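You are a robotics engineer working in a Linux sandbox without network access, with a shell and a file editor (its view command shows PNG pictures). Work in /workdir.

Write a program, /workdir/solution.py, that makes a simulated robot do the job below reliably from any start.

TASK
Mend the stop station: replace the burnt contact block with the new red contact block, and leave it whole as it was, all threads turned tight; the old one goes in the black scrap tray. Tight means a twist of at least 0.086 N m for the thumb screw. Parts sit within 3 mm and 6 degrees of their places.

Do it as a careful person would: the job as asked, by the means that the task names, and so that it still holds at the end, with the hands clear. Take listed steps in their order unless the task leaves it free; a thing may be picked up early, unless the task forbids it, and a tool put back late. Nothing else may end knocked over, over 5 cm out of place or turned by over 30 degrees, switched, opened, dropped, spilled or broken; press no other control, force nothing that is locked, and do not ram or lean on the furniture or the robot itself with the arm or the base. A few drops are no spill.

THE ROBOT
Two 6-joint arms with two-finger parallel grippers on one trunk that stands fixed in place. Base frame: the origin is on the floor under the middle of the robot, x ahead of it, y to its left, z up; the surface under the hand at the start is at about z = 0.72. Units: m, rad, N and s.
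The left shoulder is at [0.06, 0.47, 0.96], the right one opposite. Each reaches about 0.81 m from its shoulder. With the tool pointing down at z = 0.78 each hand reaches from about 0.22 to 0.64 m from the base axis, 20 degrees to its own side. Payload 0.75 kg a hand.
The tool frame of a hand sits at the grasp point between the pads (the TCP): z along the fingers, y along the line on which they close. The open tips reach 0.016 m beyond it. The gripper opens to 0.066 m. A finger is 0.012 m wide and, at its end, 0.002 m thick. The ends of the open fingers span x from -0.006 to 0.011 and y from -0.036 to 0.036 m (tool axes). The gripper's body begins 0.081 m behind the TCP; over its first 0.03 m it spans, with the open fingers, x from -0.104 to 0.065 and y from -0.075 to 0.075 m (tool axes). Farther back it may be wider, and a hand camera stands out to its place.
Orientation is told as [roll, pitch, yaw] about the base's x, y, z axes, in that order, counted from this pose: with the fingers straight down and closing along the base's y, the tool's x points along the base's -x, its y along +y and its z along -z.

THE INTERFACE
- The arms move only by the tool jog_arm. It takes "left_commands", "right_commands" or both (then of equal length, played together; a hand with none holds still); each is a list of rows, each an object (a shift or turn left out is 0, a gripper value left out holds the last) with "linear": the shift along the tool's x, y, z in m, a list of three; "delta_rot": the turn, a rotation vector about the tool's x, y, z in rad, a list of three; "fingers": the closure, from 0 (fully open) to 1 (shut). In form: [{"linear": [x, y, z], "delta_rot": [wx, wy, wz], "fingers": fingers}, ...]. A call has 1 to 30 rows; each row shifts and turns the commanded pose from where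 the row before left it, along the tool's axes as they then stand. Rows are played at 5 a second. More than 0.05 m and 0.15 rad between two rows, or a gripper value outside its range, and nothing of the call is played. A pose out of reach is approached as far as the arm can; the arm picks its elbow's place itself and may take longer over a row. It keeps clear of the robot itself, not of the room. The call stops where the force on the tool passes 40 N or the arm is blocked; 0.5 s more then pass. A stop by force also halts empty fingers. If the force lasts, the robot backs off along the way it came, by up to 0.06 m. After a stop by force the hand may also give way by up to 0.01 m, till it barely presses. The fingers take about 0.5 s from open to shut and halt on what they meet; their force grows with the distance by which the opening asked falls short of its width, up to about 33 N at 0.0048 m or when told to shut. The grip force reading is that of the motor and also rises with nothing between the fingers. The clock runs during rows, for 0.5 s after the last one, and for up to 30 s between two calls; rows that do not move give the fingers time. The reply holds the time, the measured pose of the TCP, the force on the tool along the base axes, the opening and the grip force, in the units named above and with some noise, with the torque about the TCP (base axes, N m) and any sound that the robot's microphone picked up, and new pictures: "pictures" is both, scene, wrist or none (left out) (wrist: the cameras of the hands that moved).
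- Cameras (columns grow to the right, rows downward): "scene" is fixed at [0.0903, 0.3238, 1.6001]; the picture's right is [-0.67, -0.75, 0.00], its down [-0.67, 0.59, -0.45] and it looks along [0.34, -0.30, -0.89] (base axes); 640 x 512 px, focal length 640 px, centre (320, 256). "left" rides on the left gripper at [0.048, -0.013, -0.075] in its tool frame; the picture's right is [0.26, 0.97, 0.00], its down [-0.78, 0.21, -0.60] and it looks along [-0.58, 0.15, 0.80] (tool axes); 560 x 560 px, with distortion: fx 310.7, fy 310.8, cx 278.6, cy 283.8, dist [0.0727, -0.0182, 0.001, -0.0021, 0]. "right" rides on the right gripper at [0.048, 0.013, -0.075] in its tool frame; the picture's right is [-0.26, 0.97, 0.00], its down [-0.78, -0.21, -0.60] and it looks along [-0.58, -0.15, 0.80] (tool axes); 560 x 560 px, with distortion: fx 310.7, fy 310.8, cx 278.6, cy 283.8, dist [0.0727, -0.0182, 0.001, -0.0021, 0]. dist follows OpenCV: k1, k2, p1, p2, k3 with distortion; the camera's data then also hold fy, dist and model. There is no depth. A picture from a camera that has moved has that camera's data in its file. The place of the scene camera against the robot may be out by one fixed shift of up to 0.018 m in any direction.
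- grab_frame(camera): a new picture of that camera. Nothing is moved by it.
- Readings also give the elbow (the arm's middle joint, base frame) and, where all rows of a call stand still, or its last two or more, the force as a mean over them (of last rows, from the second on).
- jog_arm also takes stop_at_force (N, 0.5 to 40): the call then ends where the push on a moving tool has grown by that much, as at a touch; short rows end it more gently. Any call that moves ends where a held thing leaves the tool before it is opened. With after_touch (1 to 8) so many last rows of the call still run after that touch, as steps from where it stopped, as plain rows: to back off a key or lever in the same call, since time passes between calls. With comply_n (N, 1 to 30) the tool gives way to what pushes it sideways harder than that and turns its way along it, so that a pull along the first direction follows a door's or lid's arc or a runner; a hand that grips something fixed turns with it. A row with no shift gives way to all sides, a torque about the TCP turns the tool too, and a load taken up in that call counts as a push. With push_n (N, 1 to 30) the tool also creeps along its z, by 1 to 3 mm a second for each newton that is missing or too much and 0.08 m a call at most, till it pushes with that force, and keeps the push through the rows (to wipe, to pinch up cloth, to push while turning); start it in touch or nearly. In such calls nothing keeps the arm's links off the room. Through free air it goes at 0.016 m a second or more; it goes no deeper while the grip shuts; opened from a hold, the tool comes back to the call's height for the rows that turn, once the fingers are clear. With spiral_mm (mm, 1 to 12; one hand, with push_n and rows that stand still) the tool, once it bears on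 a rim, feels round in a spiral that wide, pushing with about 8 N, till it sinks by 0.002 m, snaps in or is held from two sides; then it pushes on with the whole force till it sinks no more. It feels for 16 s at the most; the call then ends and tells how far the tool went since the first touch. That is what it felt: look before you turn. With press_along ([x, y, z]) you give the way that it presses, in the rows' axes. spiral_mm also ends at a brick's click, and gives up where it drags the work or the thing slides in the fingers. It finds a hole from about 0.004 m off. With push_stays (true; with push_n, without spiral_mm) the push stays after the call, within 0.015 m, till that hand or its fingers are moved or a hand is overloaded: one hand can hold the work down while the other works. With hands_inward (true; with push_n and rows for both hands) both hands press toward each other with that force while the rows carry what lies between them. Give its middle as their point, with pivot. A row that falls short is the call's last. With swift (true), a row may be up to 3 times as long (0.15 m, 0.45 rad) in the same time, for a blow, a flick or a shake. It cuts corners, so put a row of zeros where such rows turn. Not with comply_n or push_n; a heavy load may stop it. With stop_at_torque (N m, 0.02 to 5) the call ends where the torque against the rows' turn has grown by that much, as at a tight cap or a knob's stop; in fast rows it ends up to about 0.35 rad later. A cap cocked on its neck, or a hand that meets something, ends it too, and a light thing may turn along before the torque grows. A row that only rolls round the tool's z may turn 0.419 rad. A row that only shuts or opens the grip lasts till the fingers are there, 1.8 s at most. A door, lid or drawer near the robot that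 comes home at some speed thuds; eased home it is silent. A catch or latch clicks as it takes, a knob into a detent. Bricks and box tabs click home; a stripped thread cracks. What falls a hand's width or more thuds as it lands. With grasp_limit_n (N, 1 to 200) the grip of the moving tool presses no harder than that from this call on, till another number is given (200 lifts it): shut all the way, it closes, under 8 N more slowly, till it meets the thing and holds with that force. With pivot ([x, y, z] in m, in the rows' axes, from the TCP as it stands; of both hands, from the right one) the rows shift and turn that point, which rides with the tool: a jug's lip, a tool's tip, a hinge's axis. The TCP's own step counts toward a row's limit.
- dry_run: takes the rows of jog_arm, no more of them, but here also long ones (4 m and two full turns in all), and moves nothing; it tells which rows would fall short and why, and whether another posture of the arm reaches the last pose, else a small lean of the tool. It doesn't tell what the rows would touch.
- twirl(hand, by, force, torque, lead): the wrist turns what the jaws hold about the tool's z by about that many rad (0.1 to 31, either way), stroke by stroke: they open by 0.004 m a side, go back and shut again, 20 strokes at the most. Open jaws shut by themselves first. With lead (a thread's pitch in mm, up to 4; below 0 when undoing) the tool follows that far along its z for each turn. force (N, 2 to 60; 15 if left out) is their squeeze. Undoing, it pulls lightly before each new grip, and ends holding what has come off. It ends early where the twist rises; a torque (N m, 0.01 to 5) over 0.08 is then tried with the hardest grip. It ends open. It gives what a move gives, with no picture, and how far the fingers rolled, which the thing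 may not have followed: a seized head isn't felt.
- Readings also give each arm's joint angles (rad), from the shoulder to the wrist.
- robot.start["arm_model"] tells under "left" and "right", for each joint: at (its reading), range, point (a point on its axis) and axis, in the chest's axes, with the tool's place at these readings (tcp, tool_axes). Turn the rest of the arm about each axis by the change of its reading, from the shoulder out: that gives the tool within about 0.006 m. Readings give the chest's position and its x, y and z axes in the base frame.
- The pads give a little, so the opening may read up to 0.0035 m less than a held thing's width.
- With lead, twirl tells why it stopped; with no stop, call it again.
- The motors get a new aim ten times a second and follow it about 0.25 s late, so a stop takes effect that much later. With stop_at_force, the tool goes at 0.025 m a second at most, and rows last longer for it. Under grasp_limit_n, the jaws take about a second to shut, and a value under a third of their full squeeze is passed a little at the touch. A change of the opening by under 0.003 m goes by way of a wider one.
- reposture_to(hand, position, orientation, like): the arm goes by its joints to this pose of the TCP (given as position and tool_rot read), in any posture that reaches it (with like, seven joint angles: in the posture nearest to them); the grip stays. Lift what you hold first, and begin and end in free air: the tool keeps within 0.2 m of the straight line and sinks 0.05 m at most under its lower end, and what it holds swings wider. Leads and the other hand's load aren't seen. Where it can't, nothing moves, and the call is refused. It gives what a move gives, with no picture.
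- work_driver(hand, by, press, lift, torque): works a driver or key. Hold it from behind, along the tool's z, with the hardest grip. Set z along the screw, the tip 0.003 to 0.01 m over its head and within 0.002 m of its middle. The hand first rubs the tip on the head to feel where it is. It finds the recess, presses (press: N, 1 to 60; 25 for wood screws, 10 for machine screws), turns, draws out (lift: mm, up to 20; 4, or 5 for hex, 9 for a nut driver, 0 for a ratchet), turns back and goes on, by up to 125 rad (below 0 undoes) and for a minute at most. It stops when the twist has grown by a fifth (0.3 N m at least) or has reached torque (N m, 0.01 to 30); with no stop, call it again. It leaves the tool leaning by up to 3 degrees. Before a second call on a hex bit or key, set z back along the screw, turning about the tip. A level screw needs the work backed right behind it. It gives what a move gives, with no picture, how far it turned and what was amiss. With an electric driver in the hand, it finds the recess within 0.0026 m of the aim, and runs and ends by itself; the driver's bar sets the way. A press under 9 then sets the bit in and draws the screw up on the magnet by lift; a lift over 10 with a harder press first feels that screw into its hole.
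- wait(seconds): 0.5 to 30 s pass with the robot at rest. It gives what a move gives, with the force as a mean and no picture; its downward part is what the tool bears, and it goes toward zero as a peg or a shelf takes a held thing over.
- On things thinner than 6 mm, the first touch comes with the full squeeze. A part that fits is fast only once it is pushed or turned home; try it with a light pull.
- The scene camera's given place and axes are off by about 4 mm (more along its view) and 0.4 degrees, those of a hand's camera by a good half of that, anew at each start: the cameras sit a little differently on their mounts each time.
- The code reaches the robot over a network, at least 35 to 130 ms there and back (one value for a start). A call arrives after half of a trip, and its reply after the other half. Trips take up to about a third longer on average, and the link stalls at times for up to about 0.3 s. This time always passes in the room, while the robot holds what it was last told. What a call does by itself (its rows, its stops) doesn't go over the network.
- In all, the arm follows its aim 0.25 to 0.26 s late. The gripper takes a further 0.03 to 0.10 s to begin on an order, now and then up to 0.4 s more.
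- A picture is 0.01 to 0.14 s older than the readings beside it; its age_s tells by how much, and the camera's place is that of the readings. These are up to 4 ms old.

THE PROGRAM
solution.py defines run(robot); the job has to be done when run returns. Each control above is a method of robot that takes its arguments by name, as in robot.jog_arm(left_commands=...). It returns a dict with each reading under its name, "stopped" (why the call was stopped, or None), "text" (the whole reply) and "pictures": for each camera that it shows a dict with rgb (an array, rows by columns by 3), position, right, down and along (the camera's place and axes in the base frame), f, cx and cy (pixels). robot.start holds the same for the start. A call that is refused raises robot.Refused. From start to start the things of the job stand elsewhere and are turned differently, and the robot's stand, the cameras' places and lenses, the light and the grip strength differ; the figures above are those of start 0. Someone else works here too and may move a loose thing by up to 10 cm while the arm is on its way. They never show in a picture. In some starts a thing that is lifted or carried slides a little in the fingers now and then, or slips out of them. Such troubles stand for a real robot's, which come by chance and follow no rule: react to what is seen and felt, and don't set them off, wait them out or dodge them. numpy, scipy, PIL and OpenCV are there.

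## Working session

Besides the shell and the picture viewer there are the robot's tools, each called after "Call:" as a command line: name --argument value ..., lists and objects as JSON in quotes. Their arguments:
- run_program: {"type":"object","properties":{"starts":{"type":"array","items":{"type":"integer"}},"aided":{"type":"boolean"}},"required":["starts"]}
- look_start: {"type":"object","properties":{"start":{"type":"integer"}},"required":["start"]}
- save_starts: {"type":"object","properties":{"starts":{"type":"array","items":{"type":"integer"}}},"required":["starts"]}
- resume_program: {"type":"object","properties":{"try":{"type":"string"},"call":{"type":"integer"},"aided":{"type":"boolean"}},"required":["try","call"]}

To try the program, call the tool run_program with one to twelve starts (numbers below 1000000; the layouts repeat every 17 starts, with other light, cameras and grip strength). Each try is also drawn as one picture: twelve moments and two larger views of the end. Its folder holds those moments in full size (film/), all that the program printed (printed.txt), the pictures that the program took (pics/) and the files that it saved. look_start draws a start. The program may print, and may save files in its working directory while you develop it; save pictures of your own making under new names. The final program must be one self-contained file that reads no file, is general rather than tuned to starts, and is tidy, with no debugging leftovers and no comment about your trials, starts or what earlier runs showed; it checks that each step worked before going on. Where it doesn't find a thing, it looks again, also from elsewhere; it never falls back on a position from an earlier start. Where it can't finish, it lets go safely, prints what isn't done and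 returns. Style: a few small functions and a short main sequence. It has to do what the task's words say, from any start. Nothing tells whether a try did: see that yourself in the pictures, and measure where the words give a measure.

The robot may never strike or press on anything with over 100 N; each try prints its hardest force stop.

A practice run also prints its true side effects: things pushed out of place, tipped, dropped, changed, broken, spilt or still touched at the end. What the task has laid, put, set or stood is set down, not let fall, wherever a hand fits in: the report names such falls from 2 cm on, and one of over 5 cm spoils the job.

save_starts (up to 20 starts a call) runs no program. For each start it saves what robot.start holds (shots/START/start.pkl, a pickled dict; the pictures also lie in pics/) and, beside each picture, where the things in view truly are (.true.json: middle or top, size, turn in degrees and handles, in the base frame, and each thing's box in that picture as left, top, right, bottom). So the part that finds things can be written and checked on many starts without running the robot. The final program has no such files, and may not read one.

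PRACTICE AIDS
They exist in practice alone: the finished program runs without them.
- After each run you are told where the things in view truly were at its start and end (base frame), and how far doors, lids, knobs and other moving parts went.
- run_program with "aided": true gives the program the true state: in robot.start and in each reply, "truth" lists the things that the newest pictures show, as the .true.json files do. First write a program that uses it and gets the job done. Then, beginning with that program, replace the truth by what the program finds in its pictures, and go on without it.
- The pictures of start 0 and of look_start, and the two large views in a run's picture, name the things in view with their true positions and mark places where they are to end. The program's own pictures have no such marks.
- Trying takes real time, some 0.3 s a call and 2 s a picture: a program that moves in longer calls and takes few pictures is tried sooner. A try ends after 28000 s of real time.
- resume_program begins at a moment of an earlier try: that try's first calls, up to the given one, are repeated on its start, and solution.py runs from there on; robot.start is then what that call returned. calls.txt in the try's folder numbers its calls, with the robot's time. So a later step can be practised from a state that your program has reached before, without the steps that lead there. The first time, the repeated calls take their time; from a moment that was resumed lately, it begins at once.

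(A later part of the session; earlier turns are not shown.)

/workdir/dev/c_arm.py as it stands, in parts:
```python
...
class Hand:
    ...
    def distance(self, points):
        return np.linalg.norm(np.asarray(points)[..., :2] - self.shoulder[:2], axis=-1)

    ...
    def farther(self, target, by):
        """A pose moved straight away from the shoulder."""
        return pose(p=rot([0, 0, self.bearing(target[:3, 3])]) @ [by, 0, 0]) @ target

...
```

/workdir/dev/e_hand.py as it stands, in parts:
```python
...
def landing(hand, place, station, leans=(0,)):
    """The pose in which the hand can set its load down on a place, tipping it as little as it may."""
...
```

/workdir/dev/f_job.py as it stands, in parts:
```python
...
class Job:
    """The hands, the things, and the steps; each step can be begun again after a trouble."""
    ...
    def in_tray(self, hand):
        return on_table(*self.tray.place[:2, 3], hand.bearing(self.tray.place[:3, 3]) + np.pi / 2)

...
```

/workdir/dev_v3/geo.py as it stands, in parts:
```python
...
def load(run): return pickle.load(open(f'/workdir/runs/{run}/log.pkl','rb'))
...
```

```bash
cd /workdir; cat dev/d_find.py; cat dev/dbg.py; cat dev/geo.py; cat tmp/brief.sh tmp/call.sh tmp/ed.py
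```

```text
# ---------------------------------------------------------------- finding things

LARGE = np.r_[5 * MM, 5 * MM, 1.2 * MM, 0.6 * DEG, 0.6 * DEG, 1.5 * DEG]     # how far a thing may be from where
SMALL = np.r_[4 * MM, 4 * MM, 0.8 * MM, 0.1 * DEG, 0.1 * DEG, 3 * DEG]       # it is expected, by its size
LOOSE = np.repeat([6 * MM, 4 * DEG], 3)                                      # or after a fall
CELL = 4 * MM
FIELD = np.dstack(np.meshgrid(np.arange(0.1, 0.7, CELL), np.arange(-0.4, 0.9, CELL), [TABLE]))


@dataclass(eq=False)
class Thing:
    """A shape, how it is gripped, and where it was last seen."""
    name: str
    shape: list
    spread: np.ndarray
    period: float = np.pi                       # the turn after which it looks the same
    height: float = 0                           # of the tool over its frame when gripped, mm
    yaws: tuple = (np.pi / 2, -np.pi / 2)
    leans: tuple = (0,)
    width: float = 0
    opening: float = OPEN
    squeeze: float = FULL
    place: np.ndarray = None
    rest: float = 0                             # the height of its frame over the table when at rest
    sure: bool = False
    fallen: bool = False                        # it may then lie askew, or on another face
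    faces: tuple = ({},)                        # what is different about it on each face that it can lie on

    @property
    def points(self):
        return np.vstack([points for _, points in self.shape])

    @property
    def level(self):
        """Its place, laid level on what it rests on."""
        return raised(on_table(*self.place[:2, 3], yaw_of(self.place)), self.rest)

    @property
    def askew(self):
        return self.fallen and np.linalg.norm(difference(self.place, self.level) / LOOSE) > 1

    def at(self, x, y, z):
        return apply(self.place, np.array([x, y, z]) * MM)

    def beside(self, points, margin=5 * MM):
        """Which points lie outside its footprint."""
        return (abs(apply(inv(self.level), points))[..., :2] > abs(self.points[:, :2]).max(0) + margin).any(-1)


def check_load(hand, view):
    """Sees whether the load has slid in the fingers; it then counts as covering a part of the view."""
    load, spread = hand.load, np.repeat([2 * MM, 3 * DEG], 3)
    if hand.lost:
        raise Trouble(f'the {load.name} is not in the hand')
    kept = fit(view, load.shape, hand.pose @ hand.hold, spread / 1000, 2)[0]
    share, place = refit(view, load.shape, hand.pose @ hand.hold, spread)
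    if share > max(kept + 0.15, 0.5):
        hand.hold = inv(hand.pose) @ place
    elif kept < 0.4:
        raise Trouble(f'the {load.name} does not show in the hand')
    view.covers += [apply(inv(view.camera) @ hand.pose @ hand.hold, points) for _, points in load.shape]


def picture(hand):
    view = hand.view()
    if hand.load:
        check_load(hand, view)
    return view


def scene(hand):
    return View(hand.robot.grab_frame(camera='scene')['pictures']['scene'])


def look(hand, thing, radius=0):
    """Measures a thing's place anew from where the hand is, and searches within a radius if it has moved."""
    view = picture(hand)
    if hand.load and sum(len(part[1]) for part in outline(view, thing.shape, inv(view.camera) @ thing.level)) < 40:
        return view                                                         # hidden by the load
    share, place = refit(view, thing.shape, *((thing.place, LOOSE) if thing.askew else (thing.level, thing.spread)))
    if share > 0.55:
        thing.place = place
    elif not (radius and spot(view, thing, thing.place[:3, 3], radius, thing.spread)):
        thing.sure = False
        raise Trouble(f'the {thing.name} is not where it was')
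    return view


def spot(view, thing, middle, radius, spread, others=()):
    """Looks for a thing round a point in one view, but not on the other things. Gives how well it shows, or 0."""
    if thing.fallen:
        return spot_fallen(view, thing, middle, radius, spread, others)
    fits = [(0, None) if thing.place is None else fit(view, thing.shape, thing.level, spread)]
    if fits[0][0] < 0.8:
        turns = np.arange(0, thing.period, 15 * DEG) + (0 if thing.place is None else yaw_of(thing.place)) - np.pi / 2
        places = search(view, thing.shape, np.r_[middle[:2], TABLE + thing.rest], radius, turns, others)
        found = [refit(view, thing.shape, place, spread * [2, 2, 1, 1, 1, 4]) for place in places]
        fits += [(share, place) for share, place in found if all(other.beside(place[:3, 3]) for other in others)]
    return take_best(thing, fits)


def take_best(thing, fits):
    share, place = max(fits, key=lambda found: found[0], default=(0, None))
    if share < 0.68:
        return 0
    thing.place = place
    return share


def spot_fallen(view, thing, middle, radius, spread, others):
    """Like spot, for a thing that may lie on any of its faces or, if it has but one, lean on something."""
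    ways = [replace(thing, fallen=False, **face) for face in thing.faces]
    shares = [spot(view, way, middle, radius, spread, others)
              * view.shows(apply(inv(view.camera) @ way.place, way.points)).mean() for way in ways]
    if max(shares) > 0.6:
        vars(thing).update(vars(ways[np.argmax(shares)]), fallen=True)
        return max(shares)
    places, centre = [thing.place], pose(p=thing.shape[0][1].mean(0))
    if len(ways) == 1:
        turns = np.arange(-6, 6) * 15 * DEG + yaw_of(thing.place)
        tilts = [centre @ pose(rot([roll, pitch, 0]) @ rot([0, 0, flip])) @ inv(centre) for flip, roll, pitch
                 in product(np.arange(0, thing.period, np.pi), (0, 0.4, -0.4), (0, 0.25, -0.25))]
        level = search(view, thing.shape[:1], np.r_[middle[:2], TABLE + thing.rest + 0.025], radius, turns)
        places += [place @ tilt for place, tilt in product(level, tilts)]
    return take_best(thing, [fit(view, thing.shape, place, 3 * LOOSE, 24) for place in places])


def locate(hands, thing, others):
    """Finds a thing roughly: in the scene camera's picture, or else by going over the table."""
    for hand in hands:
        hand.park()
    rough = np.r_[5 * MM, 5 * MM, 8 * MM, 3 * DEG, 3 * DEG, 3 * DEG]
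    if spot(scene(hands[0]), thing, [0.4, 0.12], 0.42, rough * [1, 1, 1, 0.2, 0.2, 1], others):
        return
    for point in [(0.32, 0.05), (0.48, 0.1), (0.45, 0.3), (0.3, 0.28), (0.3, 0.5), (0.3, -0.15), (0.48, -0.12)]:
        hand = min(hands, key=lambda hand: hand.distance(point))
        hand.overlook(point)
        if spot(picture(hand), thing, point, 0.16, rough, others):
            return
    raise Trouble(f'the {thing.name} is nowhere to be seen')


def find(hands, thing, others):
    """Finds a thing with the camera of the nearer free hand, where it was last seen or else anywhere on the table."""
    for attempt in range(2):
        if thing.place is None or attempt:
            locate(hands, thing, others)
        middle = thing.place[:3, 3]
        seer = min(hands, key=lambda hand: hand.distance(middle) + (hand.load is not None))
        for eye in EYES[:3]:
            seer.overlook(middle, eye)
            if spot(picture(seer), thing, middle, 0.15, thing.spread, others):
                thing.sure = True
                return
    raise Trouble(f'the {thing.name} does not show from near')


def fit_joints(hands, lid, sightings):
    """Sets the joints' offsets and the lid's place by the sightings. Gives the hand of each sighting that agrees."""
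    def misses(x):
        place, offsets = on_table(*x[12:]), dict(zip(hands, x[:12].reshape(2, 6)))
        seen = [hand.forward(joints + offsets[hand])[0] @ hand.mount @ local for hand, joints, local in sightings]
        return np.array([difference(T, place) for T in seen]) / np.repeat([MM, DEG], 3)

    first = np.r_[hands[0].offsets, hands[1].offsets, lid.place[:2, 3], yaw_of(lid.place)]
    x = least_squares(lambda x: np.r_[misses(x).ravel(), 0.7 * x[:12] / np.tile(MISREAD, 2)], first,
                      x_scale=0.01, loss='soft_l1', f_scale=1.5).x
    (hands[0].offsets, hands[1].offsets), lid.place = x[:12].reshape(2, 6), on_table(*x[12:])
    return [hand for (hand, _, _), miss in zip(sightings, misses(x)) if abs(miss).max() < 4]


def calibrate(hands, lid):
    """Learns where the cameras sit and how far the joints' readings are off, by viewing the lid from all round."""
    locate(hands, lid, ())
    sightings, agreeing, rough = [], [], np.r_[8 * MM, 8 * MM, 10 * MM, 5 * DEG, 5 * DEG, 3 * DEG]
    for hand in hands:
        hand.fingers(OPEN)
        best, hand.offsets = 0.5, np.zeros(6)
        for eye in EYES:
            middle = lid.place[:3, 3]
            hand.overlook(middle, eye)
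            view = hand.view()
            share, mount = true_mount(view, hand.mount, hand.gap)
            if share > best:
                best, hand.mount = share, mount
            if spot(view, lid, middle, 0.12, rough):
                sightings.append((hand, hand.joints, inv(view.camera) @ lid.place))
                agreeing = fit_joints(hands, lid, sightings)
        if best == 0.5 or agreeing.count(hand) < 3:
            raise Trouble(f'the {hand.side} camera could not be calibrated')


def bare_table(view):
    """Which cells of the table show in a view, and which of them look bare."""
    image = np.log(cv2.GaussianBlur(view.rgb, (0, 0), 1.2) + 10)
    slope = np.hypot(*(cv2.Sobel(image.mean(2), -1, *order) for order in ((1, 0), (0, 1)))) / 8
    (colour, shows), (slope, _) = view.sample(image, FIELD), view.sample(cv2.dilate(slope, np.ones((3, 3))), FIELD)
    eye, light = view.camera[:3, 3], colour.mean(2)
    shows &= np.linalg.norm(FIELD[..., :2] - eye[:2], axis=2) < 1.3 * (eye[2] - TABLE)
    tint = colour - light[..., None]
    grey = shows & (light > np.log(100)) & (np.linalg.norm(tint, axis=2) < 0.2)
    cast = np.median(tint[grey], 0) if grey.any() else 0
    return shows, (light > np.log(75)) & (np.linalg.norm(tint - cast, axis=2) < 0.07) & (slope < 0.03)


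def gone(view, thing):
    """Whether the table shows bare where a thing stood."""
    return bare_table(view)[1][~thing.beside(FIELD, 0)].mean() > 0.8


def survey(stands, station):
    """The cells of the table that are free, as seen from some stands (hand, point, eye); the station counts as free."""
    seen, taken = np.zeros((2, *FIELD.shape[:2]), bool)
    for hand, point, eye in stands:
        hand.overlook(point, eye)
        view = picture(hand)
        view.covers.append(apply(inv(view.camera) @ station.level, box(124, 48, 0, 60)))
        view.covers.append(apply(inv(view.camera) @ station.level, box(105, 36, 60, 90)))
        shows, bare = bare_table(view)
        seen, taken = seen | shows, taken | (shows & ~bare)
    free = (seen | ~station.beside(FIELD, 0.03)) & ~taken
    past_edge = (taken.sum(0) > 0.5 * seen.sum(0)) & (FIELD[0, :, 0] < min(station.place[0, 3] - 0.03, 0.33))
    return free & ~np.maximum.accumulate(past_edge[::-1])[::-1]


def free_places(free, thing, yaws):
    """Places (x, y, yaw) all over the table, and the room that the thing would have round it at each."""
    room = cv2.distanceTransform(np.pad(free, 1).astype(np.uint8), cv2.DIST_L2, 5)[1:-1, 1:-1] * CELL
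    half = abs(thing.points[:, :2]).max(0)
    footprint = np.dstack(np.meshgrid(*(np.linspace(-h, h, int(h / 0.012) + 2) for h in half), [0])).reshape(-1, 3)
    middles, places, rooms = FIELD[room > 0][::3], [], []
    for yaw in yaws:
        cells = (middles[:, None] + footprint @ rot([0, 0, yaw]).T - FIELD[0, 0]) / CELL
        rooms.append(map_coordinates(room, [cells[..., 1], cells[..., 0]], order=1).min(1))
        places.append(np.c_[middles[:, :2], np.full(len(middles), yaw)])
    return np.vstack(places), np.concatenate(rooms)


import pickle, time, copy, traceback
np.set_printoptions(precision=3, suppress=True, linewidth=220)
LOG=[]; FITS=[]; STATES=[]; NOW={'t':0,'step':'','truth':{}}; OUT=open('log.txt','w'); T0=time.time()
def say(*a): print('%6.1f'%NOW['t'],*a,file=OUT,flush=True)
def mmdeg(d): return np.round(np.array(d)*[1e3,1e3,1e3,57.3,57.3,57.3],1)
_note=Hand.note
def _n(self,reply):
    r=_note(self,reply); NOW['t']=reply['t']; self.reply=reply; NOW['gaps']=(reply['left_finger_gap'],reply['right_finger_gap'])
    if reply.get('heard') or reply.get('stopped'): say('    !',self.side,reply.get('heard') or '',(reply.get('stopped') or '')[:110])
    return r
Hand.note=_n
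_view=Hand.view
def _v(self):
    v=_view(self); r=self.reply; pic=dict(r['pictures'][self.side]); pic['rgb']=cv2.imencode('.jpg',pic['rgb'],[1,95])[1].tobytes(); v.k=len(LOG)
    LOG.append(dict(side=self.side,pic=pic,camera=v.camera.copy(),covers=v.covers,mount=self.mount.copy(),gap=self.gap,t=r['t'],truth=r.get('truth'),tag=NOW['step'],joints=self.joints,offsets=self.offsets))
    NOW['truth']={t['name']:t for t in sorted(r.get('truth') or [],key=lambda t:-np.linalg.norm(np.array(t.get('centre') or t.get('top'))[:2]-self.pose[:2,3]))}
    return v
Hand.view=_v
TRUE={'lid':'stop station lid','new block':'red contact block','burnt block':'burnt contact block','tray':'black scrap tray','base':'stop station base'}
def tr(name):
    t=NOW['truth'].get(TRUE.get(name)) or next((t for n,t in NOW['truth'].items() if name in n),None)
    s=NOW['truth'].get('thumb screw') if name=='lid' and t else None
    return '' if not t else 'true %s %s tilt %s'%(t.get('centre'),t.get('yaw'),t.get('tilt'))+(' screw %.0f'%((s['yaw']-t['yaw']+180)%360-180) if s else '')
_refit=refit
def refit(view,shape,place,spread):
    s,p=_refit(view,shape,place,spread); NOW['fit']=(s,mmdeg(difference(p,place))); FITS.append((getattr(view,'k',-1),shape,place,p,s,spread,len(view.covers))); return s,p
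_look=look
def look(hand,thing,*a):
    NOW['fit']=(-1,0); old=thing.place
    try: return _look(hand,thing,*a)
    finally: say('  look',len(LOG)-1,hand.side[0],thing.name,'%.2f'%NOW['fit'][0],mmdeg(difference(thing.place,old)),'at',np.round(thing.place[:3,3],3),'%.0f'%np.degrees(yaw_of(thing.place)),tr(thing.name))
_check=check_load
def check_load(hand,view):
    NOW['fit']=(-1,0); load=hand.load; old=hand.hold
    try: return _check(hand,view)
    finally: say('  held',len(LOG)-1,hand.side[0],load.name,'%.2f'%NOW['fit'][0],mmdeg(difference(hand.hold,old)) if hand.hold is not old else 'kept','gap %.1f'%(hand.gap*1e3),tr(load.name))
_spot=spot
def spot(view,thing,*a):
    ok=_spot(view,thing,*a); say('  spot',getattr(view,'k','scene'),thing.name,ok,'' if not ok else (np.round(thing.place[:3,3],3),round(np.degrees(yaw_of(thing.place)))),tr(thing.name)); return ok
def traced(f,fmt):
    def g(*a,**k):
        r=f(*a,**k); say('  '+f.__name__,fmt(r,*a)); return r
    return g
fit_joints=traced(fit_joints,lambda r,hands,*a:'%d %s %s'%(len(r),np.round(np.degrees(hands[0].offsets),1),np.round(np.degrees(hands[1].offsets),1)))
true_mount=traced(true_mount,lambda r,v,m,g:'%.2f %s'%(r[0],np.round((r[1]-m)[:3,3]*1e3,1)))
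screw_rise=traced(screw_rise,lambda r,*a:'%s view %d'%(r,len(LOG)-1))
stroke=traced(stroke,lambda r,h,*a:'%.2f'%r)
cheapest=traced(cheapest,lambda r,p,c,a,n:'%s %s %.0f cost %.3f of %d'%(n,np.round(r[:2,3],3),np.degrees(yaw_of(r)),c[a].min(),a.sum()))
grasp=traced(grasp,lambda r,h,t,g,*a:'%s %s gap %.1f off %s lean %.0f'%(h.side,t.name,h.gap*1e3,mmdeg(difference(inv(t.place)@h.pose,g)),np.degrees(np.arccos(-g[2,2]))))
gone=traced(gone,lambda r,v,t:'%s %.2f'%(r,bare_table(v)[1][~t.beside(FIELD,0)].mean()))
rust_in=traced(rust_in,lambda r,*a:'%s view %d'%(r,len(LOG)-1))
_jog=Hand.jog
def _j(self,rows,**k):
    r=_jog(self,rows,**k)
    if 'stop_at_torque' in k: say('    twist',r[self.side+'_wrist_torque'],'gap %.1f grip %.0f'%(self.gap*1e3,r[self.side+'_gripper_force']))
    return r
Hand.jog=_j
pull_tight=traced(pull_tight,lambda r,*a:'%.3f'%r)
leaning_in=traced(leaning_in,lambda r,h,b,*a:'%s'%np.round(h.joints_for(b.place@r),2))
_press=Hand.press
def _p(self,f,**k):
    a=self.pose; _press(self,f,**k); say('  press',self.side,f,mmdeg(difference(self.pose,a)),self.reply[self.side+'_ft_force'],'z %.1f'%(((self.pose@self.hold)[2,3]-TABLE)*1e3))
Hand.press=_p
_move=Hand.move
def _m(self,target,step=.03):
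    _move(self,target,step)
    if step<.0025: say('    move',mmdeg(difference(self.pose,target)),self.reply[self.side+'_ft_force'])
Hand.move=_m
_init=Trouble.__init__
def _t(self,*a): _init(self,*a); say('TROUBLE',*a,'| gaps',NOW.get('gaps'))
Trouble.__init__=_t
_insist=Job.insist
RESUME=None
def snapshot(job):
    d={k:v for k,v in vars(job).items() if k not in('hands','left','right')}
    things={k:dict(vars(v)) for k,v in d.items() if isinstance(v,Thing) and k!='station'}
    name=lambda t: next((k for k in things if d[k] is t),None)
    return copy.deepcopy(dict(things=things,station=name(job.station),on_table=[name(t) for t in job.on_table],rest={k:v for k,v in d.items() if not isinstance(v,Thing) and k!='on_table'},
        hands=[dict(offsets=h.offsets,mount=h.mount,hold=h.hold,state=h.state,lead=h.lead,load=name(h.load)) for h in job.hands]))
def restore(job,s,reply):
    for k,v in s['things'].items(): vars(getattr(job,k)).update(v)
    vars(job).update(s['rest']); job.station=getattr(job,s['station']); job.on_table=[getattr(job,k) for k in s['on_table']]
    for h,v in zip(job.hands,s['hands']): vars(h).update(v); h.load=v['load'] and getattr(job,v['load']); h.note(reply)
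def _i(self,step,*args):
    k=NOW['k']=NOW.get('k',-1)+1
    if RESUME:
        if k<RESUME[1]: return True
        if k==RESUME[1]: restore(self,dict(pickle.load(open(f'/workdir/runs/{RESUME[0]}/log.pkl','rb'))['states'])[k],NOW['resumed'])
    NOW['step']=step.__name__; say('STEP',k,step.__name__,[getattr(a,'name',a) for a in args],'real %.0f cpu %.0f'%(time.time()-T0,time.process_time())); STATES.append((k,snapshot(self)))
    return _insist(self,step,*args)
Job.insist=_i
_run=run
def run(robot):
    if RESUME: NOW['resumed']=robot.start; robot.start=pickle.load(open(f'/workdir/runs/{RESUME[0]}/log.pkl','rb'))['start']
    try: _run(robot)
    except Exception: say(traceback.format_exc()); print(traceback.format_exc()[-600:])
    finally: say('END real %.0f cpu %.0f'%(time.time()-T0,time.process_time())); pickle.dump(dict(views=LOG,fits=FITS,states=STATES,start=robot.start),open('log.pkl','wb'))
DROPS={}; STOP=99
_play=Hand.play
def _pl(self,rows,**k):
    far=np.linalg.norm(np.sum([r.get('linear',[0,0,0]) for r in rows],0)[:2])
    key=self.load and (self.load.name,NOW['step'])
    if key in DROPS and DROPS[key] and far>.1 and len(rows)>6:
        n=max(1,min(int(len(rows)*DROPS[key].pop(0)),len(rows)-3)); rows=[dict(r) for r in rows[:n+2]]
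        rows[n].update(grip_row(self.load.width+.008)); _play(self,rows); self.fingers(0); self.lead=np.zeros(6)
        raise Trouble('INJECTED drop of '+self.load.name)
    return _play(self,rows,**k)
Hand.play=_pl
_i2=Job.insist
def _i3(self,step,*a): return NOW.get('k',-1)+1<STOP and _i2(self,step,*a)
Job.insist=_i3
SLIPS={}
_lift=lift
def lift(hand,thing):
    _lift(hand,thing); key=(thing.name,NOW['step'])
    if SLIPS.get(key):
        SLIPS[key]-=1; hand.fingers(hand.gap+.008); hand.fingers(0); raise Trouble('INJECTED slip of '+thing.name)
import pickle,sys,time
for f in('a_geom','b_vis','c_arm','d_find','e_hand','f_job'): exec(open(f'/workdir/dev/{f}.py').read())
np.set_printoptions(precision=4, suppress=True, linewidth=220)
def draw(v,shape,place,sc=2,im=None,col=(255,0,255)):
    if im is None: im=bgr(v,sc)
    for c,p,px,n in outline(v,shape,inv(v.camera)@place):
        for q in px: cv2.circle(im,tuple(np.round((q+.5)*sc-.5).astype(int)),1 if sc>1 else 0,col,-1)
    return im
def tile(ims,n,out):
    h=max(i.shape[0] for i in ims); w=max(i.shape[1] for i in ims); ims=[cv2.copyMakeBorder(i,0,h-i.shape[0],0,w-i.shape[1],0) for i in ims]
    while len(ims)%n: ims.append(ims[0]*0)
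    cv2.imwrite(out,np.vstack([np.hstack(ims[i:i+n]) for i in range(0,len(ims),n)]))
def load(run): return pickle.load(open(f'/workdir/runs/{run}/log.pkl','rb'))
def mkview(l):
    pic=dict(l['pic'])
    if isinstance(pic['rgb'],bytes): pic['rgb']=cv2.imdecode(np.frombuffer(pic['rgb'],np.uint8),1)
    v=View(pic); v.tag,v.side,v.truth,v.t=l['tag'],l['side'],{t['name']:t for t in l['truth'] or []},l['t']; v.info=l
    if 'camera' in l: v.camera,v.covers=l['camera'],list(l['covers'])
    elif l['side']!='scene': v.camera=l['carrier']@l['mount']; v.gap=l['gap']; v.covers=[apply(inv(l['mount']),b) for b in finger_bodies(v.gap)]
    return v
def logs(run):
    d=load(run); return [mkview(l) for l in (d['views'] if isinstance(d,dict) else d)]
def bgr(v,sc=1): return cv2.resize(v.rgb[...,::-1].astype(np.uint8),None,fx=sc,fy=sc,interpolation=cv2.INTER_AREA if sc<1 else cv2.INTER_CUBIC)
def tplace(t): c=t.get('centre') or t.get('top'); return on_table(c[0],c[1],t['yaw']*DEG)
r=${1:-$(ls -d /workdir/runs/* | tail -1)}; grep -vE "stroke| move |    ! |twist" $r/log.txt | cut -c1-150 | grep -vE "look [0-9]+ [lr] [a-z ]+ (0\.[7-9]|1)"
# usage: call.sh run step -> call number at which the step begins
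t=$(grep " STEP $2 " /workdir/runs/$1/log.txt | awk '{print $1}'); awk -v t=$t '$2<=t+0.05{n=$1} END{print n}' /workdir/runs/$1/calls.txt
def sub(f,a,b,n=1):
    p='/workdir/dev/'+f+'.py'; s=open(p).read()
    assert s.count(a)>=1,(f,a)
    assert n==0 or s.count(a)==n,(f,a,s.count(a))
    open(p,'w').write(s.replace(a,b))
def between(f,a,b,new):
    p='/workdir/dev/'+f+'.py'; s=open(p).read(); i=s.index(a); j=s.index(b,i+1) if b else len(s)
    open(p,'w').write(s[:i]+new+s[j:])
```

```bash
cd /workdir; ls runs/046_start343; grep -n "" runs/046_start343/log.txt | sed -n '/STEP 12/,/STEP 13/p' | cut -c1-220 | head -50
```

```text
calls.txt
film
film.png
log.pkl
log.txt
pics
printed.txt
solution.py
169: 883.4 STEP 12 scrap_burnt [] real 842 cpu 31
170: 907.2   held 84 l burnt block 0.89 kept gap 12.6 
171: 907.2   look 84 l tray 0.90 [ 1.2  0.5  3.1 -0.1  0.   0.2] at [ 0.494 -0.066  0.723] 80 
172: 907.2 TROUBLE the place for the burnt block is out of reach | gaps (0.0126, 0.0)
173: 913.4 TROUBLE the place for the burnt block is out of reach | gaps (0.0126, 0.0)
174: 917.8 TROUBLE the place for the burnt block is out of reach | gaps (0.0126, 0.0)
175: 922.9 TROUBLE the place for the burnt block is out of reach | gaps (0.0126, 0.0)
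176: 925.9 TROUBLE the place for the burnt block is out of reach | gaps (0.0126, 0.0)
177: 931.1 TROUBLE the place for the burnt block is out of reach | gaps (0.0126, 0.0)
178: 931.1 STEP 13 leave [] real 881 cpu 33
```

```bash
cd /workdir; export OMP_NUM_THREADS=1; cat > tmp/t1.py <<'E'
exec(open('/workdir/dev/geo.py').read())
import glob,json
class R: pass
for run in sorted(glob.glob('runs/046_*')):
    run=run[5:]; d=load(run); r=R(); r.start=d['start']; job=Job(r); st=dict(d['states'])[12]
    for k,v in st['things'].items(): vars(getattr(job,k)).update(v)
    job.station=job.base
    for h,v in zip(job.hands,st['hands']): vars(h).update(v); h.load=v['load'] and getattr(job,v['load'])
    h=job.left; p=job.in_tray(h); D=h.distance(p[:3,3])
    lim=None
    for dd in np.arange(0.62,0.72,0.002):
        try: landing(h,h.farther(p,dd-D),job.base,job.burnt.leans); lim=dd
        except Trouble: pass
    print(run,int(run[-3:])%17,job.tray.place[:2,3],'left %.3f right %.3f'%(D,job.right.distance(p[:3,3])),'limit',lim)
E
python3 tmp/t1.py; sed -n 1,75p dev/b_vis.py
```

```text
046_start340 0 [ 0.4651 -0.0347] left 0.647 right 0.595 limit 0.6960000000000001
046_start341 1 [ 0.4062 -0.1465] left 0.707 right 0.474 limit 0.6900000000000001
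046_start343 3 [ 0.4926 -0.0667] left 0.689 right 0.591 limit 0.6880000000000001
046_start344 4 [ 0.3526 -0.1951] left 0.726 right 0.402 limit 0.6900000000000001
046_start346 6 [0.5101 0.0269] left 0.632 right 0.670 limit 0.6960000000000001
046_start348 8 [ 0.4624 -0.0864] left 0.687 right 0.556 limit 0.6940000000000001
046_start350 10 [ 0.4075 -0.1963] left 0.752 right 0.442 limit 0.6900000000000001
046_start351 11 [ 0.4786 -0.123 ] left 0.726 right 0.544 limit 0.6920000000000001
046_start352 12 [ 0.4662 -0.1051] left 0.704 right 0.546 limit 0.6900000000000001
046_start353 13 [ 0.5137 -0.033 ] left 0.677 right 0.630 limit 0.7060000000000001
046_start354 14 [ 0.5006 -0.0486] left 0.681 right 0.610 limit 0.6940000000000001
046_start356 16 [ 0.41   -0.1906] left 0.748 right 0.448 limit 0.6900000000000001
# ---------------------------------------------------------------- shapes of the things
# A shape is a list of convex parts (colour, points); a part without a colour only hides others.
# The station's parts share one frame: on the table under the middle of the lid, x toward the blue button.

SCREWS = [(-95, -26), (-95, 26), (95, 26), (95, -26)]
RED_SEATS, SEAT_FLOOR, SEAT_RIM = (-67, -33), 4, 11
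BUTTON = [(12.2, 66.3), (12.2, 73.65), (11.3, 75.2)]
MUSHROOM = [(13.2, 66.6), (18.7, 73.7), (18.7, 81.4), (17.7, 82.4), (10.2, 86.2)]
LID = ([('yellow', box(104.9, 35.9, 23.65, 57)), ('red', lathe(-50, 0, MUSHROOM)),
        ('green', lathe(0, 0, BUTTON)), ('blue', lathe(50, 0, BUTTON))]
       + [(None, lathe(x, y, [(8, 57), (8, 77)], 12)) for x, y in SCREWS])
PLATE = ([('white', box(81.85, 28.95, 34.4, 37.8))]
         + [('shade', lathe(x, 0, [(9, 37.8), (9, 40.1)])) for x in (-50, 0, 50)]
         + [(None, box(2.5, 13, 37.8, 48.5, x)) for x in (-25, 25)])
BOSSES = ([('white', lathe(x, y, [(6.2, 22.1)], 20)) for x, y in SCREWS]
          + [('shade', lathe(x, y, [(3, 21.3)], 16)) for x, y in SCREWS])
TRAY = [('dark', box(50, 37.5, 0, 24, bevel=2))]
BURNT = [('rust', box(6.9, 16.9, 0, 28, bevel=1.2))]


def block(colour, x=0, foot=0):
    return ([(colour, box(6.9, 16.9, foot, foot + 28, x, bevel=1.2)), ('white', box(3.5, 4.5, foot + 28, foot + 30, x))]
            + [('yellow', lathe(x, y, [(3.15, foot + 28.2)], 16)) for y in (-11.5, 11.5)])


def block_faces(shape):
    """A block's shape and grip when it stands on its foot, lies on its side and stands on its end."""
    for axes in (np.eye(3), [[0, 1, 0], [0, 0, 1], [1, 0, 0]], [[-1, 0, 0], [0, 0, 1], [0, 1, 0]]):
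        parts = [(colour, points @ np.transpose(axes)) for colour, points in shape]
        low, size = parts[0][1].min(0), np.ptp(parts[0][1], axis=0)
        yield dict(shape=[(colour, points - low - size * [0.5, 0.5, 0]) for colour, points in parts],
                   width=size[0] - MM, opening=size[0] + 9 * MM, height=max(size[2] / MM + 1, 19))


def open_base(sound=(), hidden=()):
    """The base with sound red blocks in some seats, and blocks that only hide in others."""
    blocks = [('blue', 50), ('green', 2)] + [('red', x) for x in sound]
    seats = blocks[:2] + [('red', x) for x in RED_SEATS]
    return (BOSSES + [part for colour, x in blocks for part in block(colour, x, SEAT_FLOOR)]
            + [(colour, box(9.2, 19.8, 4.5, 11.2, x)) for colour, x in seats]
            + [(None, box(7, 17, SEAT_FLOOR, 34, x)) for x in hidden]
            + [(None, lathe(x, y, [(3, 4), (3, 42)], 8)) for x, y in ((25, -23), (-25, 23))])


def finger_edges(gap):
    """Short pieces of the fingertips' outline, in the tool frame."""
    pieces, t = [], np.linspace(0.15, 0.9, 8)[:, None]
    for s in (-1, 1):
        front, back, outer = np.array([[7.9, 0, 16.4], [-1.55, -0.2 * s, 16], [7.63, 2.5 * s, 16.4]])
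        for a, b in ((front, back), (back, back + [-8.5, 2.2 * s, -25]), (outer + [5.2, 10.3 * s, -25], outer)):
            pieces.append(np.stack([a + t * (b - a), a + (t + 0.01 * s) * (b - a)], 1) * MM + [0, s * gap / 2, 0])
    return np.concatenate(pieces)


def finger_bodies(gap):
    """Convex bodies that cover the fingers, in the tool frame."""
    blade = [[9, -0.5, 17], [-3, -0.5, 17], [9, 3, 17], [-26, 3, -55], [22, 30, -50], [26, 4, -45], [-15, 30, -55]]
    root = [[24, 3, -25], [24, 32, -30], [-30, 3, -60], [-30, 40, -60], [30, 3, -62], [30, 40, -62]]
    return [(np.array(b) * MM + [0, gap / 2, 0]) * [1, s, 1] for s in (-1, 1) for b in (blade, root)]


# ---------------------------------------------------------------- seeing

HUES = {
    'yellow': lambda r, g, b: np.minimum(r - b, 1.5 * (g - b)),
    'red': lambda r, g, b: r - 1.4 * g,
    'rust': lambda r, g, b: 1.5 * np.minimum(r - g, 2 * (r - g) - 2 * abs(g - b)),
    'green': lambda r, g, b: np.minimum(g - r, 1.5 * (g - b)),
    'blue': lambda r, g, b: b - r,
}
GREYS = {
    'dark': lambda r, g, b: 110 - np.maximum(np.maximum(r, g), b),
    'white': lambda r, g, b: np.minimum(np.minimum(r, g), b),
    'shade': lambda r, g, b: 255 - np.minimum(np.minimum(r, g), b),
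}
```

```bash
cd /workdir; for s in 346 350 352 353; do echo == $s; grep -n -B7 -A6 "TROUBLE" runs/046_start$s/log.txt | grep -v "stroke\|twist" | cut -c1-170; done
```

```text
== 346
132- 655.7 STEP 8 take_lid_off [] real 656 cpu 26
133- 668.6   look 66 l lid 0.92 [-0.7 -0.3 -0.2  0.2  0.3  0. ] at [0.417 0.178 0.72 ] -145 
134- 672.7   look 67 l lid 0.92 [-0.1 -0.2  0.3 -0.   0.1 -0. ] at [0.417 0.178 0.72 ] -145 
135- 676.4   look 68 l lid 0.91 [-0.  -0.2 -0.4  0.   0.   0. ] at [0.417 0.177 0.72 ] -145 
136- 678.0   grasp left lid gap 29.8 off [ 0.1 -0.2  0.6  0.2  0.2  0.2] lean 0
137- 682.6   held 69 l lid 0.89 kept gap 29.8 
138- 682.6   cheapest lid [0.432 0.488] -175 cost 0.314 of 1814
139: 682.6 TROUBLE the place for the lid is out of reach | gaps (0.0298, 0.0662)
140- 686.1   cheapest lid [0.436 0.32 ] -175 cost 0.337 of 1126
141- 688.8   gone False 0.28
142- 695.8   press left 4 [ 0.4 -0.2 -0.1  0.  -0.1 -0. ] [-1.6, 1.2, 4.4] z -22.8
143- 699.6   look 70 l lid 0.88 [ 0.1  0.3  0.3 -0.1 -0.3  0.1] at [0.438 0.321 0.698] -174 
144- 699.6 STEP 9 lay_aside ['plate'] real 700 cpu 27
145- 707.6   look 71 l plate 1.00 [-0.4  1.4  0.3 -0.1  0.2 -0.2] at [0.417 0.179 0.72 ] -145 
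146- 709.9   look 72 l plate 1.00 [ 0.2 -0.1 -0.2  0.  -0.1  0. ] at [0.417 0.179 0.72 ] -145 
147- 718.1   look 73 l plate 1.00 [-0.   0.   0.3  0.   0.1 -0. ] at [0.417 0.179 0.72 ] -145 
148- 719.4   grasp left plate gap 55.3 off [-0.3  0.8 -0.2  0.3  0.3 -0.3] lean 0
149- 722.5     ! left  stopped in row 8 (left hand): the held thing left the tool; the commanded pose is now the measured one
150: 722.5 TROUBLE the left hand was stopped in row 8 (left hand): the held thing left the tool; the commanded pose is now the measured one | gaps (0.0221, 0.0662)
151- 732.2   spot 74 plate 0  
152- 732.2   spot 74 plate 1.0 (array([0.417, 0.18 , 0.721]), -145) 
153- 741.3   look 75 l plate 1.00 [-0.2 -0.8 -0.9 -0.3 -0.2 -0. ] at [0.416 0.179 0.72 ] -145 
154- 743.5   look 76 l plate 1.00 [ 0.2 -0.   0.1 -0.  -0.   0. ] at [0.417 0.179 0.72 ] -145 
155- 748.8   look 77 l plate 1.00 [-0.1  0.4  0.2  0.2  0.2  0. ] at [0.416 0.18  0.72 ] -145 
156- 750.2   grasp left plate gap 55.3 off [-0.1  1.2  0.2  0.2  0.   0. ] lean 0
--
270-1174.1   look 118 l lid 0.97 [-0.2  0.4 -0.  -0.1  0.  -0. ] at [0.412 0.186 0.72 ] -143 
271-1188.2   pull_tight 0.005
272-1189.2   look 119 l lid 0.96 [ 0.2  0.1 -0.   0.  -0.1  0. ] at [0.412 0.186 0.72 ] -143 
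273-1203.3   pull_tight 0.042
274-1204.3   look 120 l lid 0.95 [ 0.   0.3 -0.1 -0.  -0.  -0.3] at [0.412 0.186 0.72 ] -143 
275-1207.8     ! left  stopped in row 8 (left hand): the held thing left the tool; the commanded pose is now the measured one
277:1207.8 TROUBLE the fingers lost the screw | gaps (0.0, 0.0)
278-1218.7   look 121 l lid 0.97 [ 5.4 -0.8  0.  -0.4 -0.2 -2.3] at [0.418 0.186 0.72 ] -145 
279-1218.7   screw_rise 0.0 view 121
280-1231.0   look 122 l lid 0.94 [ 0.   0.8 -0.4  0.3  0.  -0.1] at [0.418 0.186 0.72 ] -145 
281-1234.8     ! left  stopped in row 3 (left hand): the torque grew by the amount asked; the commanded pose is now the measured one
== 350
382-1843.4 STEP 20 slide_station_back [] real 1788 cpu 44
383-1859.0   look 163 l lid 0.86 [-0.4 -1.   0.5 -0.4  0.4  0.5] at [0.367 0.003 0.72 ] -79 
384-1862.9   look 164 l lid 0.85 [-0.1  0.  -0.5 -0.1 -0.  -0. ] at [0.367 0.003 0.72 ] -79 
385-1871.7   look 165 l lid 0.81 [ 0.1 -0.1  0.  -0.   0.   0. ] at [0.367 0.003 0.72 ] -79 
386-1872.8   grasp left lid gap 29.6 off [-0.1 -0.4 -0.2 -0.2 -0.2 -0.2] lean 0
387-1875.6     move [-0.2  1.5 -2.3  0.4  0.1 -0. ] [-0.5, 0.2, -7.3]
388-1885.5     ! left  stopped in row 2 (left hand): the force on the tool passed its limit at 40 N (the readings are from after the 
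389:1885.5 TROUBLE the left hand was stopped in row 2 (left hand): the force on the tool passed its limit at 40 N (the readings are from after the stop); the commanded po
390-1900.5   spot 166 lid 0.8739211265259444 (array([ 0.399, -0.005,  0.72 ]), -72) 
391-1900.5   look 166 l lid 0.36 [32.5 -7.9 -0.1  0.  -0.   7.7] at [ 0.399 -0.005  0.72 ] -72 
392-1906.2   look 167 l lid 0.86 [-0.2  0.5  0.1  0.1  0.1 -0. ] at [ 0.399 -0.005  0.72 ] -72 
393-1919.1   look 168 l lid 0.83 [ 0.4  0.2 -0.2  0.  -0.   0.1] at [ 0.4   -0.005  0.72 ] -72 
394-1920.2   grasp left lid gap 29.7 off [ 3.2  0.   4.7  0.2 -0.8  0. ] lean 0
395-1924.0     move [ 0.2  0.1 -0.3  0.2  0.1 -0. ] [-6.6, 10.7, -9.2]
== 352
206- 991.5     move [-0.4  0.9 -1.   0.2  0.  -0. ] [3.0, -3.5, -4.2]
207- 994.5     move [ 1.1 -1.3  1.  -0.3 -0.3  0.1] [-6.5, 8.6, 7.2]
208- 997.0     move [ 1.1 -1.4  2.1 -0.3 -0.3  0.1] [3.1, -4.3, 8.2]
209- 998.4     move [ 1.1 -1.3  3.5 -0.3 -0.3 -0.1] [-0.5, -0.5, 12.6]
210- 999.8     move [ 1.2 -1.3  3.6 -0.4 -0.4 -0.2] [-0.1, -0.3, 19.1]
211-1001.0     move [ 1.3 -1.4  3.6 -0.4 -0.4 -0.2] [-4.0, 5.4, 20.2]
212-1002.6     move [ 1.4 -1.5  2.7 -0.3 -0.4  0.1] [-1.2, 2.5, 22.2]
213:1002.6 TROUBLE the plate jams on its way in | gaps (0.0549, 0.0227)
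214-1010.0   held 95 l plate 0.95 [ 1.6  0.3 -1.  -0.8  1.8  0.2] gap 54.9 
215-1010.0   look 95 l base 0.97 [-4.6  4.2 -0.1 -0.2  0.1 -0.1] at [0.385 0.14  0.72 ] -108 
216-1016.9   held 96 l plate 1.00 kept gap 54.9 
217-1016.9   look 96 l base 1.00 [0. 0. 0. 0. 0. 0.] at [0.385 0.14  0.72 ] -108 
218-1024.7     move [-1.2  1.4 -1.7  0.7  0.1 -0.1] [-3.8, 5.0, 4.1]
219-1027.3     move [ 0.6 -1.7 -0.3 -0.3 -0.1 -0.1] [3.5, -3.4, -2.7]
== 353
180- 821.5     move [ 1.4 -0.4  0.6 -0.1 -0.3 -0. ] [-2.2, 2.5, 4.1]
181- 822.6     move [-0.1 -1.8  1.5 -0.5  0.1  0.2] [-0.5, -0.6, 3.2]
182- 824.0     move [ 0.  -1.5  1.4 -0.2 -0.2  0.2] [-1.5, 2.0, 8.7]
183- 825.1     move [ 0.  -1.6  2.9 -0.  -0.3 -0.1] [-9.1, 5.6, 11.2]
184- 826.7     move [ 0.1 -1.7  2.8 -0.  -0.3 -0.2] [-4.9, 1.7, 15.5]
185- 828.0     move [ 0.5 -1.7  2.7 -0.5 -0.1 -0.3] [-7.0, 3.8, 19.7]
186- 829.0     move [ 0.5 -1.9  2.7 -0.3 -0.1  0. ] [-10.0, 6.9, 22.7]
187: 829.0 TROUBLE the new block jams on its way in | gaps (0.0129, 0.0)
188- 837.1   held 84 l new block 0.97 kept gap 12.9 
189- 837.1   look 84 l base 0.98 [ 0.5  0.   0.   0.  -0.2 -0.1] at [0.381 0.117 0.721] -97 
190- 839.7   held 85 l new block 0.91 kept gap 12.9 
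191- 839.7   look 85 l base 0.95 [-0.2  0.2  0.1 -0.   0.1  0. ] at [0.38  0.117 0.721] -97 
192- 841.9   held 86 l new block 0.99 kept gap 12.9 
193- 841.9   look 86 l base 0.96 [ 0.   0.2  0.1  0.   0.1 -0. ] at [0.38  0.118 0.721] -97 
```

```bash
cd /workdir; sed -n '/STEP 20/,$p' runs/046_start350/log.txt | cut -c1-200; grep -A14 "STEP 2 " runs/046_start350/log.txt | cut -c1-200; tail -45 runs/046_start350/calls.txt | cut -c1-200
```

```text
1843.4 STEP 20 slide_station_back [] real 1788 cpu 44
1859.0   look 163 l lid 0.86 [-0.4 -1.   0.5 -0.4  0.4  0.5] at [0.367 0.003 0.72 ] -79 
1862.9   look 164 l lid 0.85 [-0.1  0.  -0.5 -0.1 -0.  -0. ] at [0.367 0.003 0.72 ] -79 
1871.7   look 165 l lid 0.81 [ 0.1 -0.1  0.  -0.   0.   0. ] at [0.367 0.003 0.72 ] -79 
1872.8   grasp left lid gap 29.6 off [-0.1 -0.4 -0.2 -0.2 -0.2 -0.2] lean 0
1875.6     move [-0.2  1.5 -2.3  0.4  0.1 -0. ] [-0.5, 0.2, -7.3]
1885.5     ! left  stopped in row 2 (left hand): the force on the tool passed its limit at 40 N (the readings are from after the 
1885.5 TROUBLE the left hand was stopped in row 2 (left hand): the force on the tool passed its limit at 40 N (the readings are from after the stop); the commanded pose is now the measured one | gaps 
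1900.5   spot 166 lid 0.8739211265259444 (array([ 0.399, -0.005,  0.72 ]), -72) 
1900.5   look 166 l lid 0.36 [32.5 -7.9 -0.1  0.  -0.   7.7] at [ 0.399 -0.005  0.72 ] -72 
1906.2   look 167 l lid 0.86 [-0.2  0.5  0.1  0.1  0.1 -0. ] at [ 0.399 -0.005  0.72 ] -72 
1919.1   look 168 l lid 0.83 [ 0.4  0.2 -0.2  0.  -0.   0.1] at [ 0.4   -0.005  0.72 ] -72 
1920.2   grasp left lid gap 29.7 off [ 3.2  0.   4.7  0.2 -0.8  0. ] lean 0
1924.0     move [ 0.2  0.1 -0.3  0.2  0.1 -0. ] [-6.6, 10.7, -9.2]
1929.4     move [ 0.4 -0.8 -0.3 -0.2  0.  -0.1] [-12.4, 17.4, 0.5]
1935.7   look 169 l lid 0.87 [-0.   0.5  0.1 -0.1  0.1  0.2] at [ 0.401 -0.005  0.72 ] -72 
1935.7 STEP 21 leave [] real 1898 cpu 48
1955.3 END real 1906 cpu 48
 110.0 STEP 2 draw_station_near [] real 110 cpu 16
 133.3   cheapest station [0.384 0.004] -72 cost 0.019 of 559
 151.8   look 17 l lid 0.86 [ 0.1  0.5 -0.2 -0.2  0.1  0.2] at [ 0.401 -0.004  0.72 ] -71 
 159.6   look 18 l lid 0.87 [-0.1  0.2 -0.3  0.   0.   0.1] at [ 0.401 -0.003  0.72 ] -71 
 168.8   look 19 l lid 0.84 [ 0.  -0.1  0.3 -0.1 -0.  -0.1] at [ 0.401 -0.004  0.72 ] -71 
 170.8   grasp left lid gap 29.3 off [-1.  -0.1  0.   0.   0.2  0. ] lean 0
 174.6     move [-0.2 -0.4 -0.5  0.   0.1 -0. ] [0.9, -0.8, -8.6]
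 182.1     move [ 0.6 -0.2  0.8 -0.2  0.   0.2] [-1.5, 2.8, -2.1]
 187.3   look 20 l lid 0.87 [ 0.3 -1.1 -0.9 -0.1  0.1  0.2] at [0.385 0.002 0.72 ] -71 
 187.3 STEP 3 undo [(-95, -26)] real 192 cpu 18
 193.9   look 21 l lid 0.96 [-0.2 -0.4  0.   0.  -0.2  0.3] at [0.385 0.002 0.72 ] -71 
 193.9   screw_rise 0.25 view 21
 206.3   look 22 l lid 1.00 [-1.3 -0.2  0.3 -0.3  0.5 -0.2] at [0.383 0.002 0.72 ] -71 
 216.5   stroke 5.49
 217.4   look 23 l lid 1.00 [ 0.2  0.3  0.3 -0.2 -0.1  0.2] at [0.384 0.002 0.72 ] -71 
1056 1871.7 s jog_arm
1057 1872.8 s jog_arm
1058 1875.6 s jog_arm
1059 1878.8 s jog_arm
1060 1880.5 s jog_arm
1061 1881.5 s jog_arm
1062 1882.5 s jog_arm
1063 1883.7 s jog_arm
1064 1884.5 s jog_arm
1065 1885.5 s jog_arm
1066 1887.1 s jog_arm
1067 1888.0 s jog_arm
1068 1891.5 s jog_arm
1069 1892.7 s jog_arm
1070 1893.9 s jog_arm
1071 1894.7 s jog_arm
1072 1895.6 s jog_arm
1073 1896.4 s jog_arm
1074 1897.2 s jog_arm
1075 1898.0 s jog_arm
1076 1898.8 s jog_arm
1077 1899.5 s jog_arm
1078 1900.5 s jog_arm
1079 1905.2 s jog_arm
1080 1906.2 s jog_arm
1081 1908.7 s jog_arm
1082 1911.1 s jog_arm
1083 1913.5 s jog_arm
1084 1914.5 s jog_arm
1085 1916.4 s jog_arm
1086 1917.3 s jog_arm
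1087 1918.1 s jog_arm
1088 1919.1 s jog_arm
1089 1920.2 s jog_arm
1090 1924.0 s jog_arm
1091 1929.4 s jog_arm
1092 1930.4 s jog_arm
1093 1934.8 s jog_arm
1094 1935.7 s jog_arm
1095 1937.5 s jog_arm
1096 1938.4 s jog_arm
1097 1941.6 s jog_arm
1098 1944.6 s jog_arm
1099 1951.3 s jog_arm
1100 1955.3 s jog_arm
```

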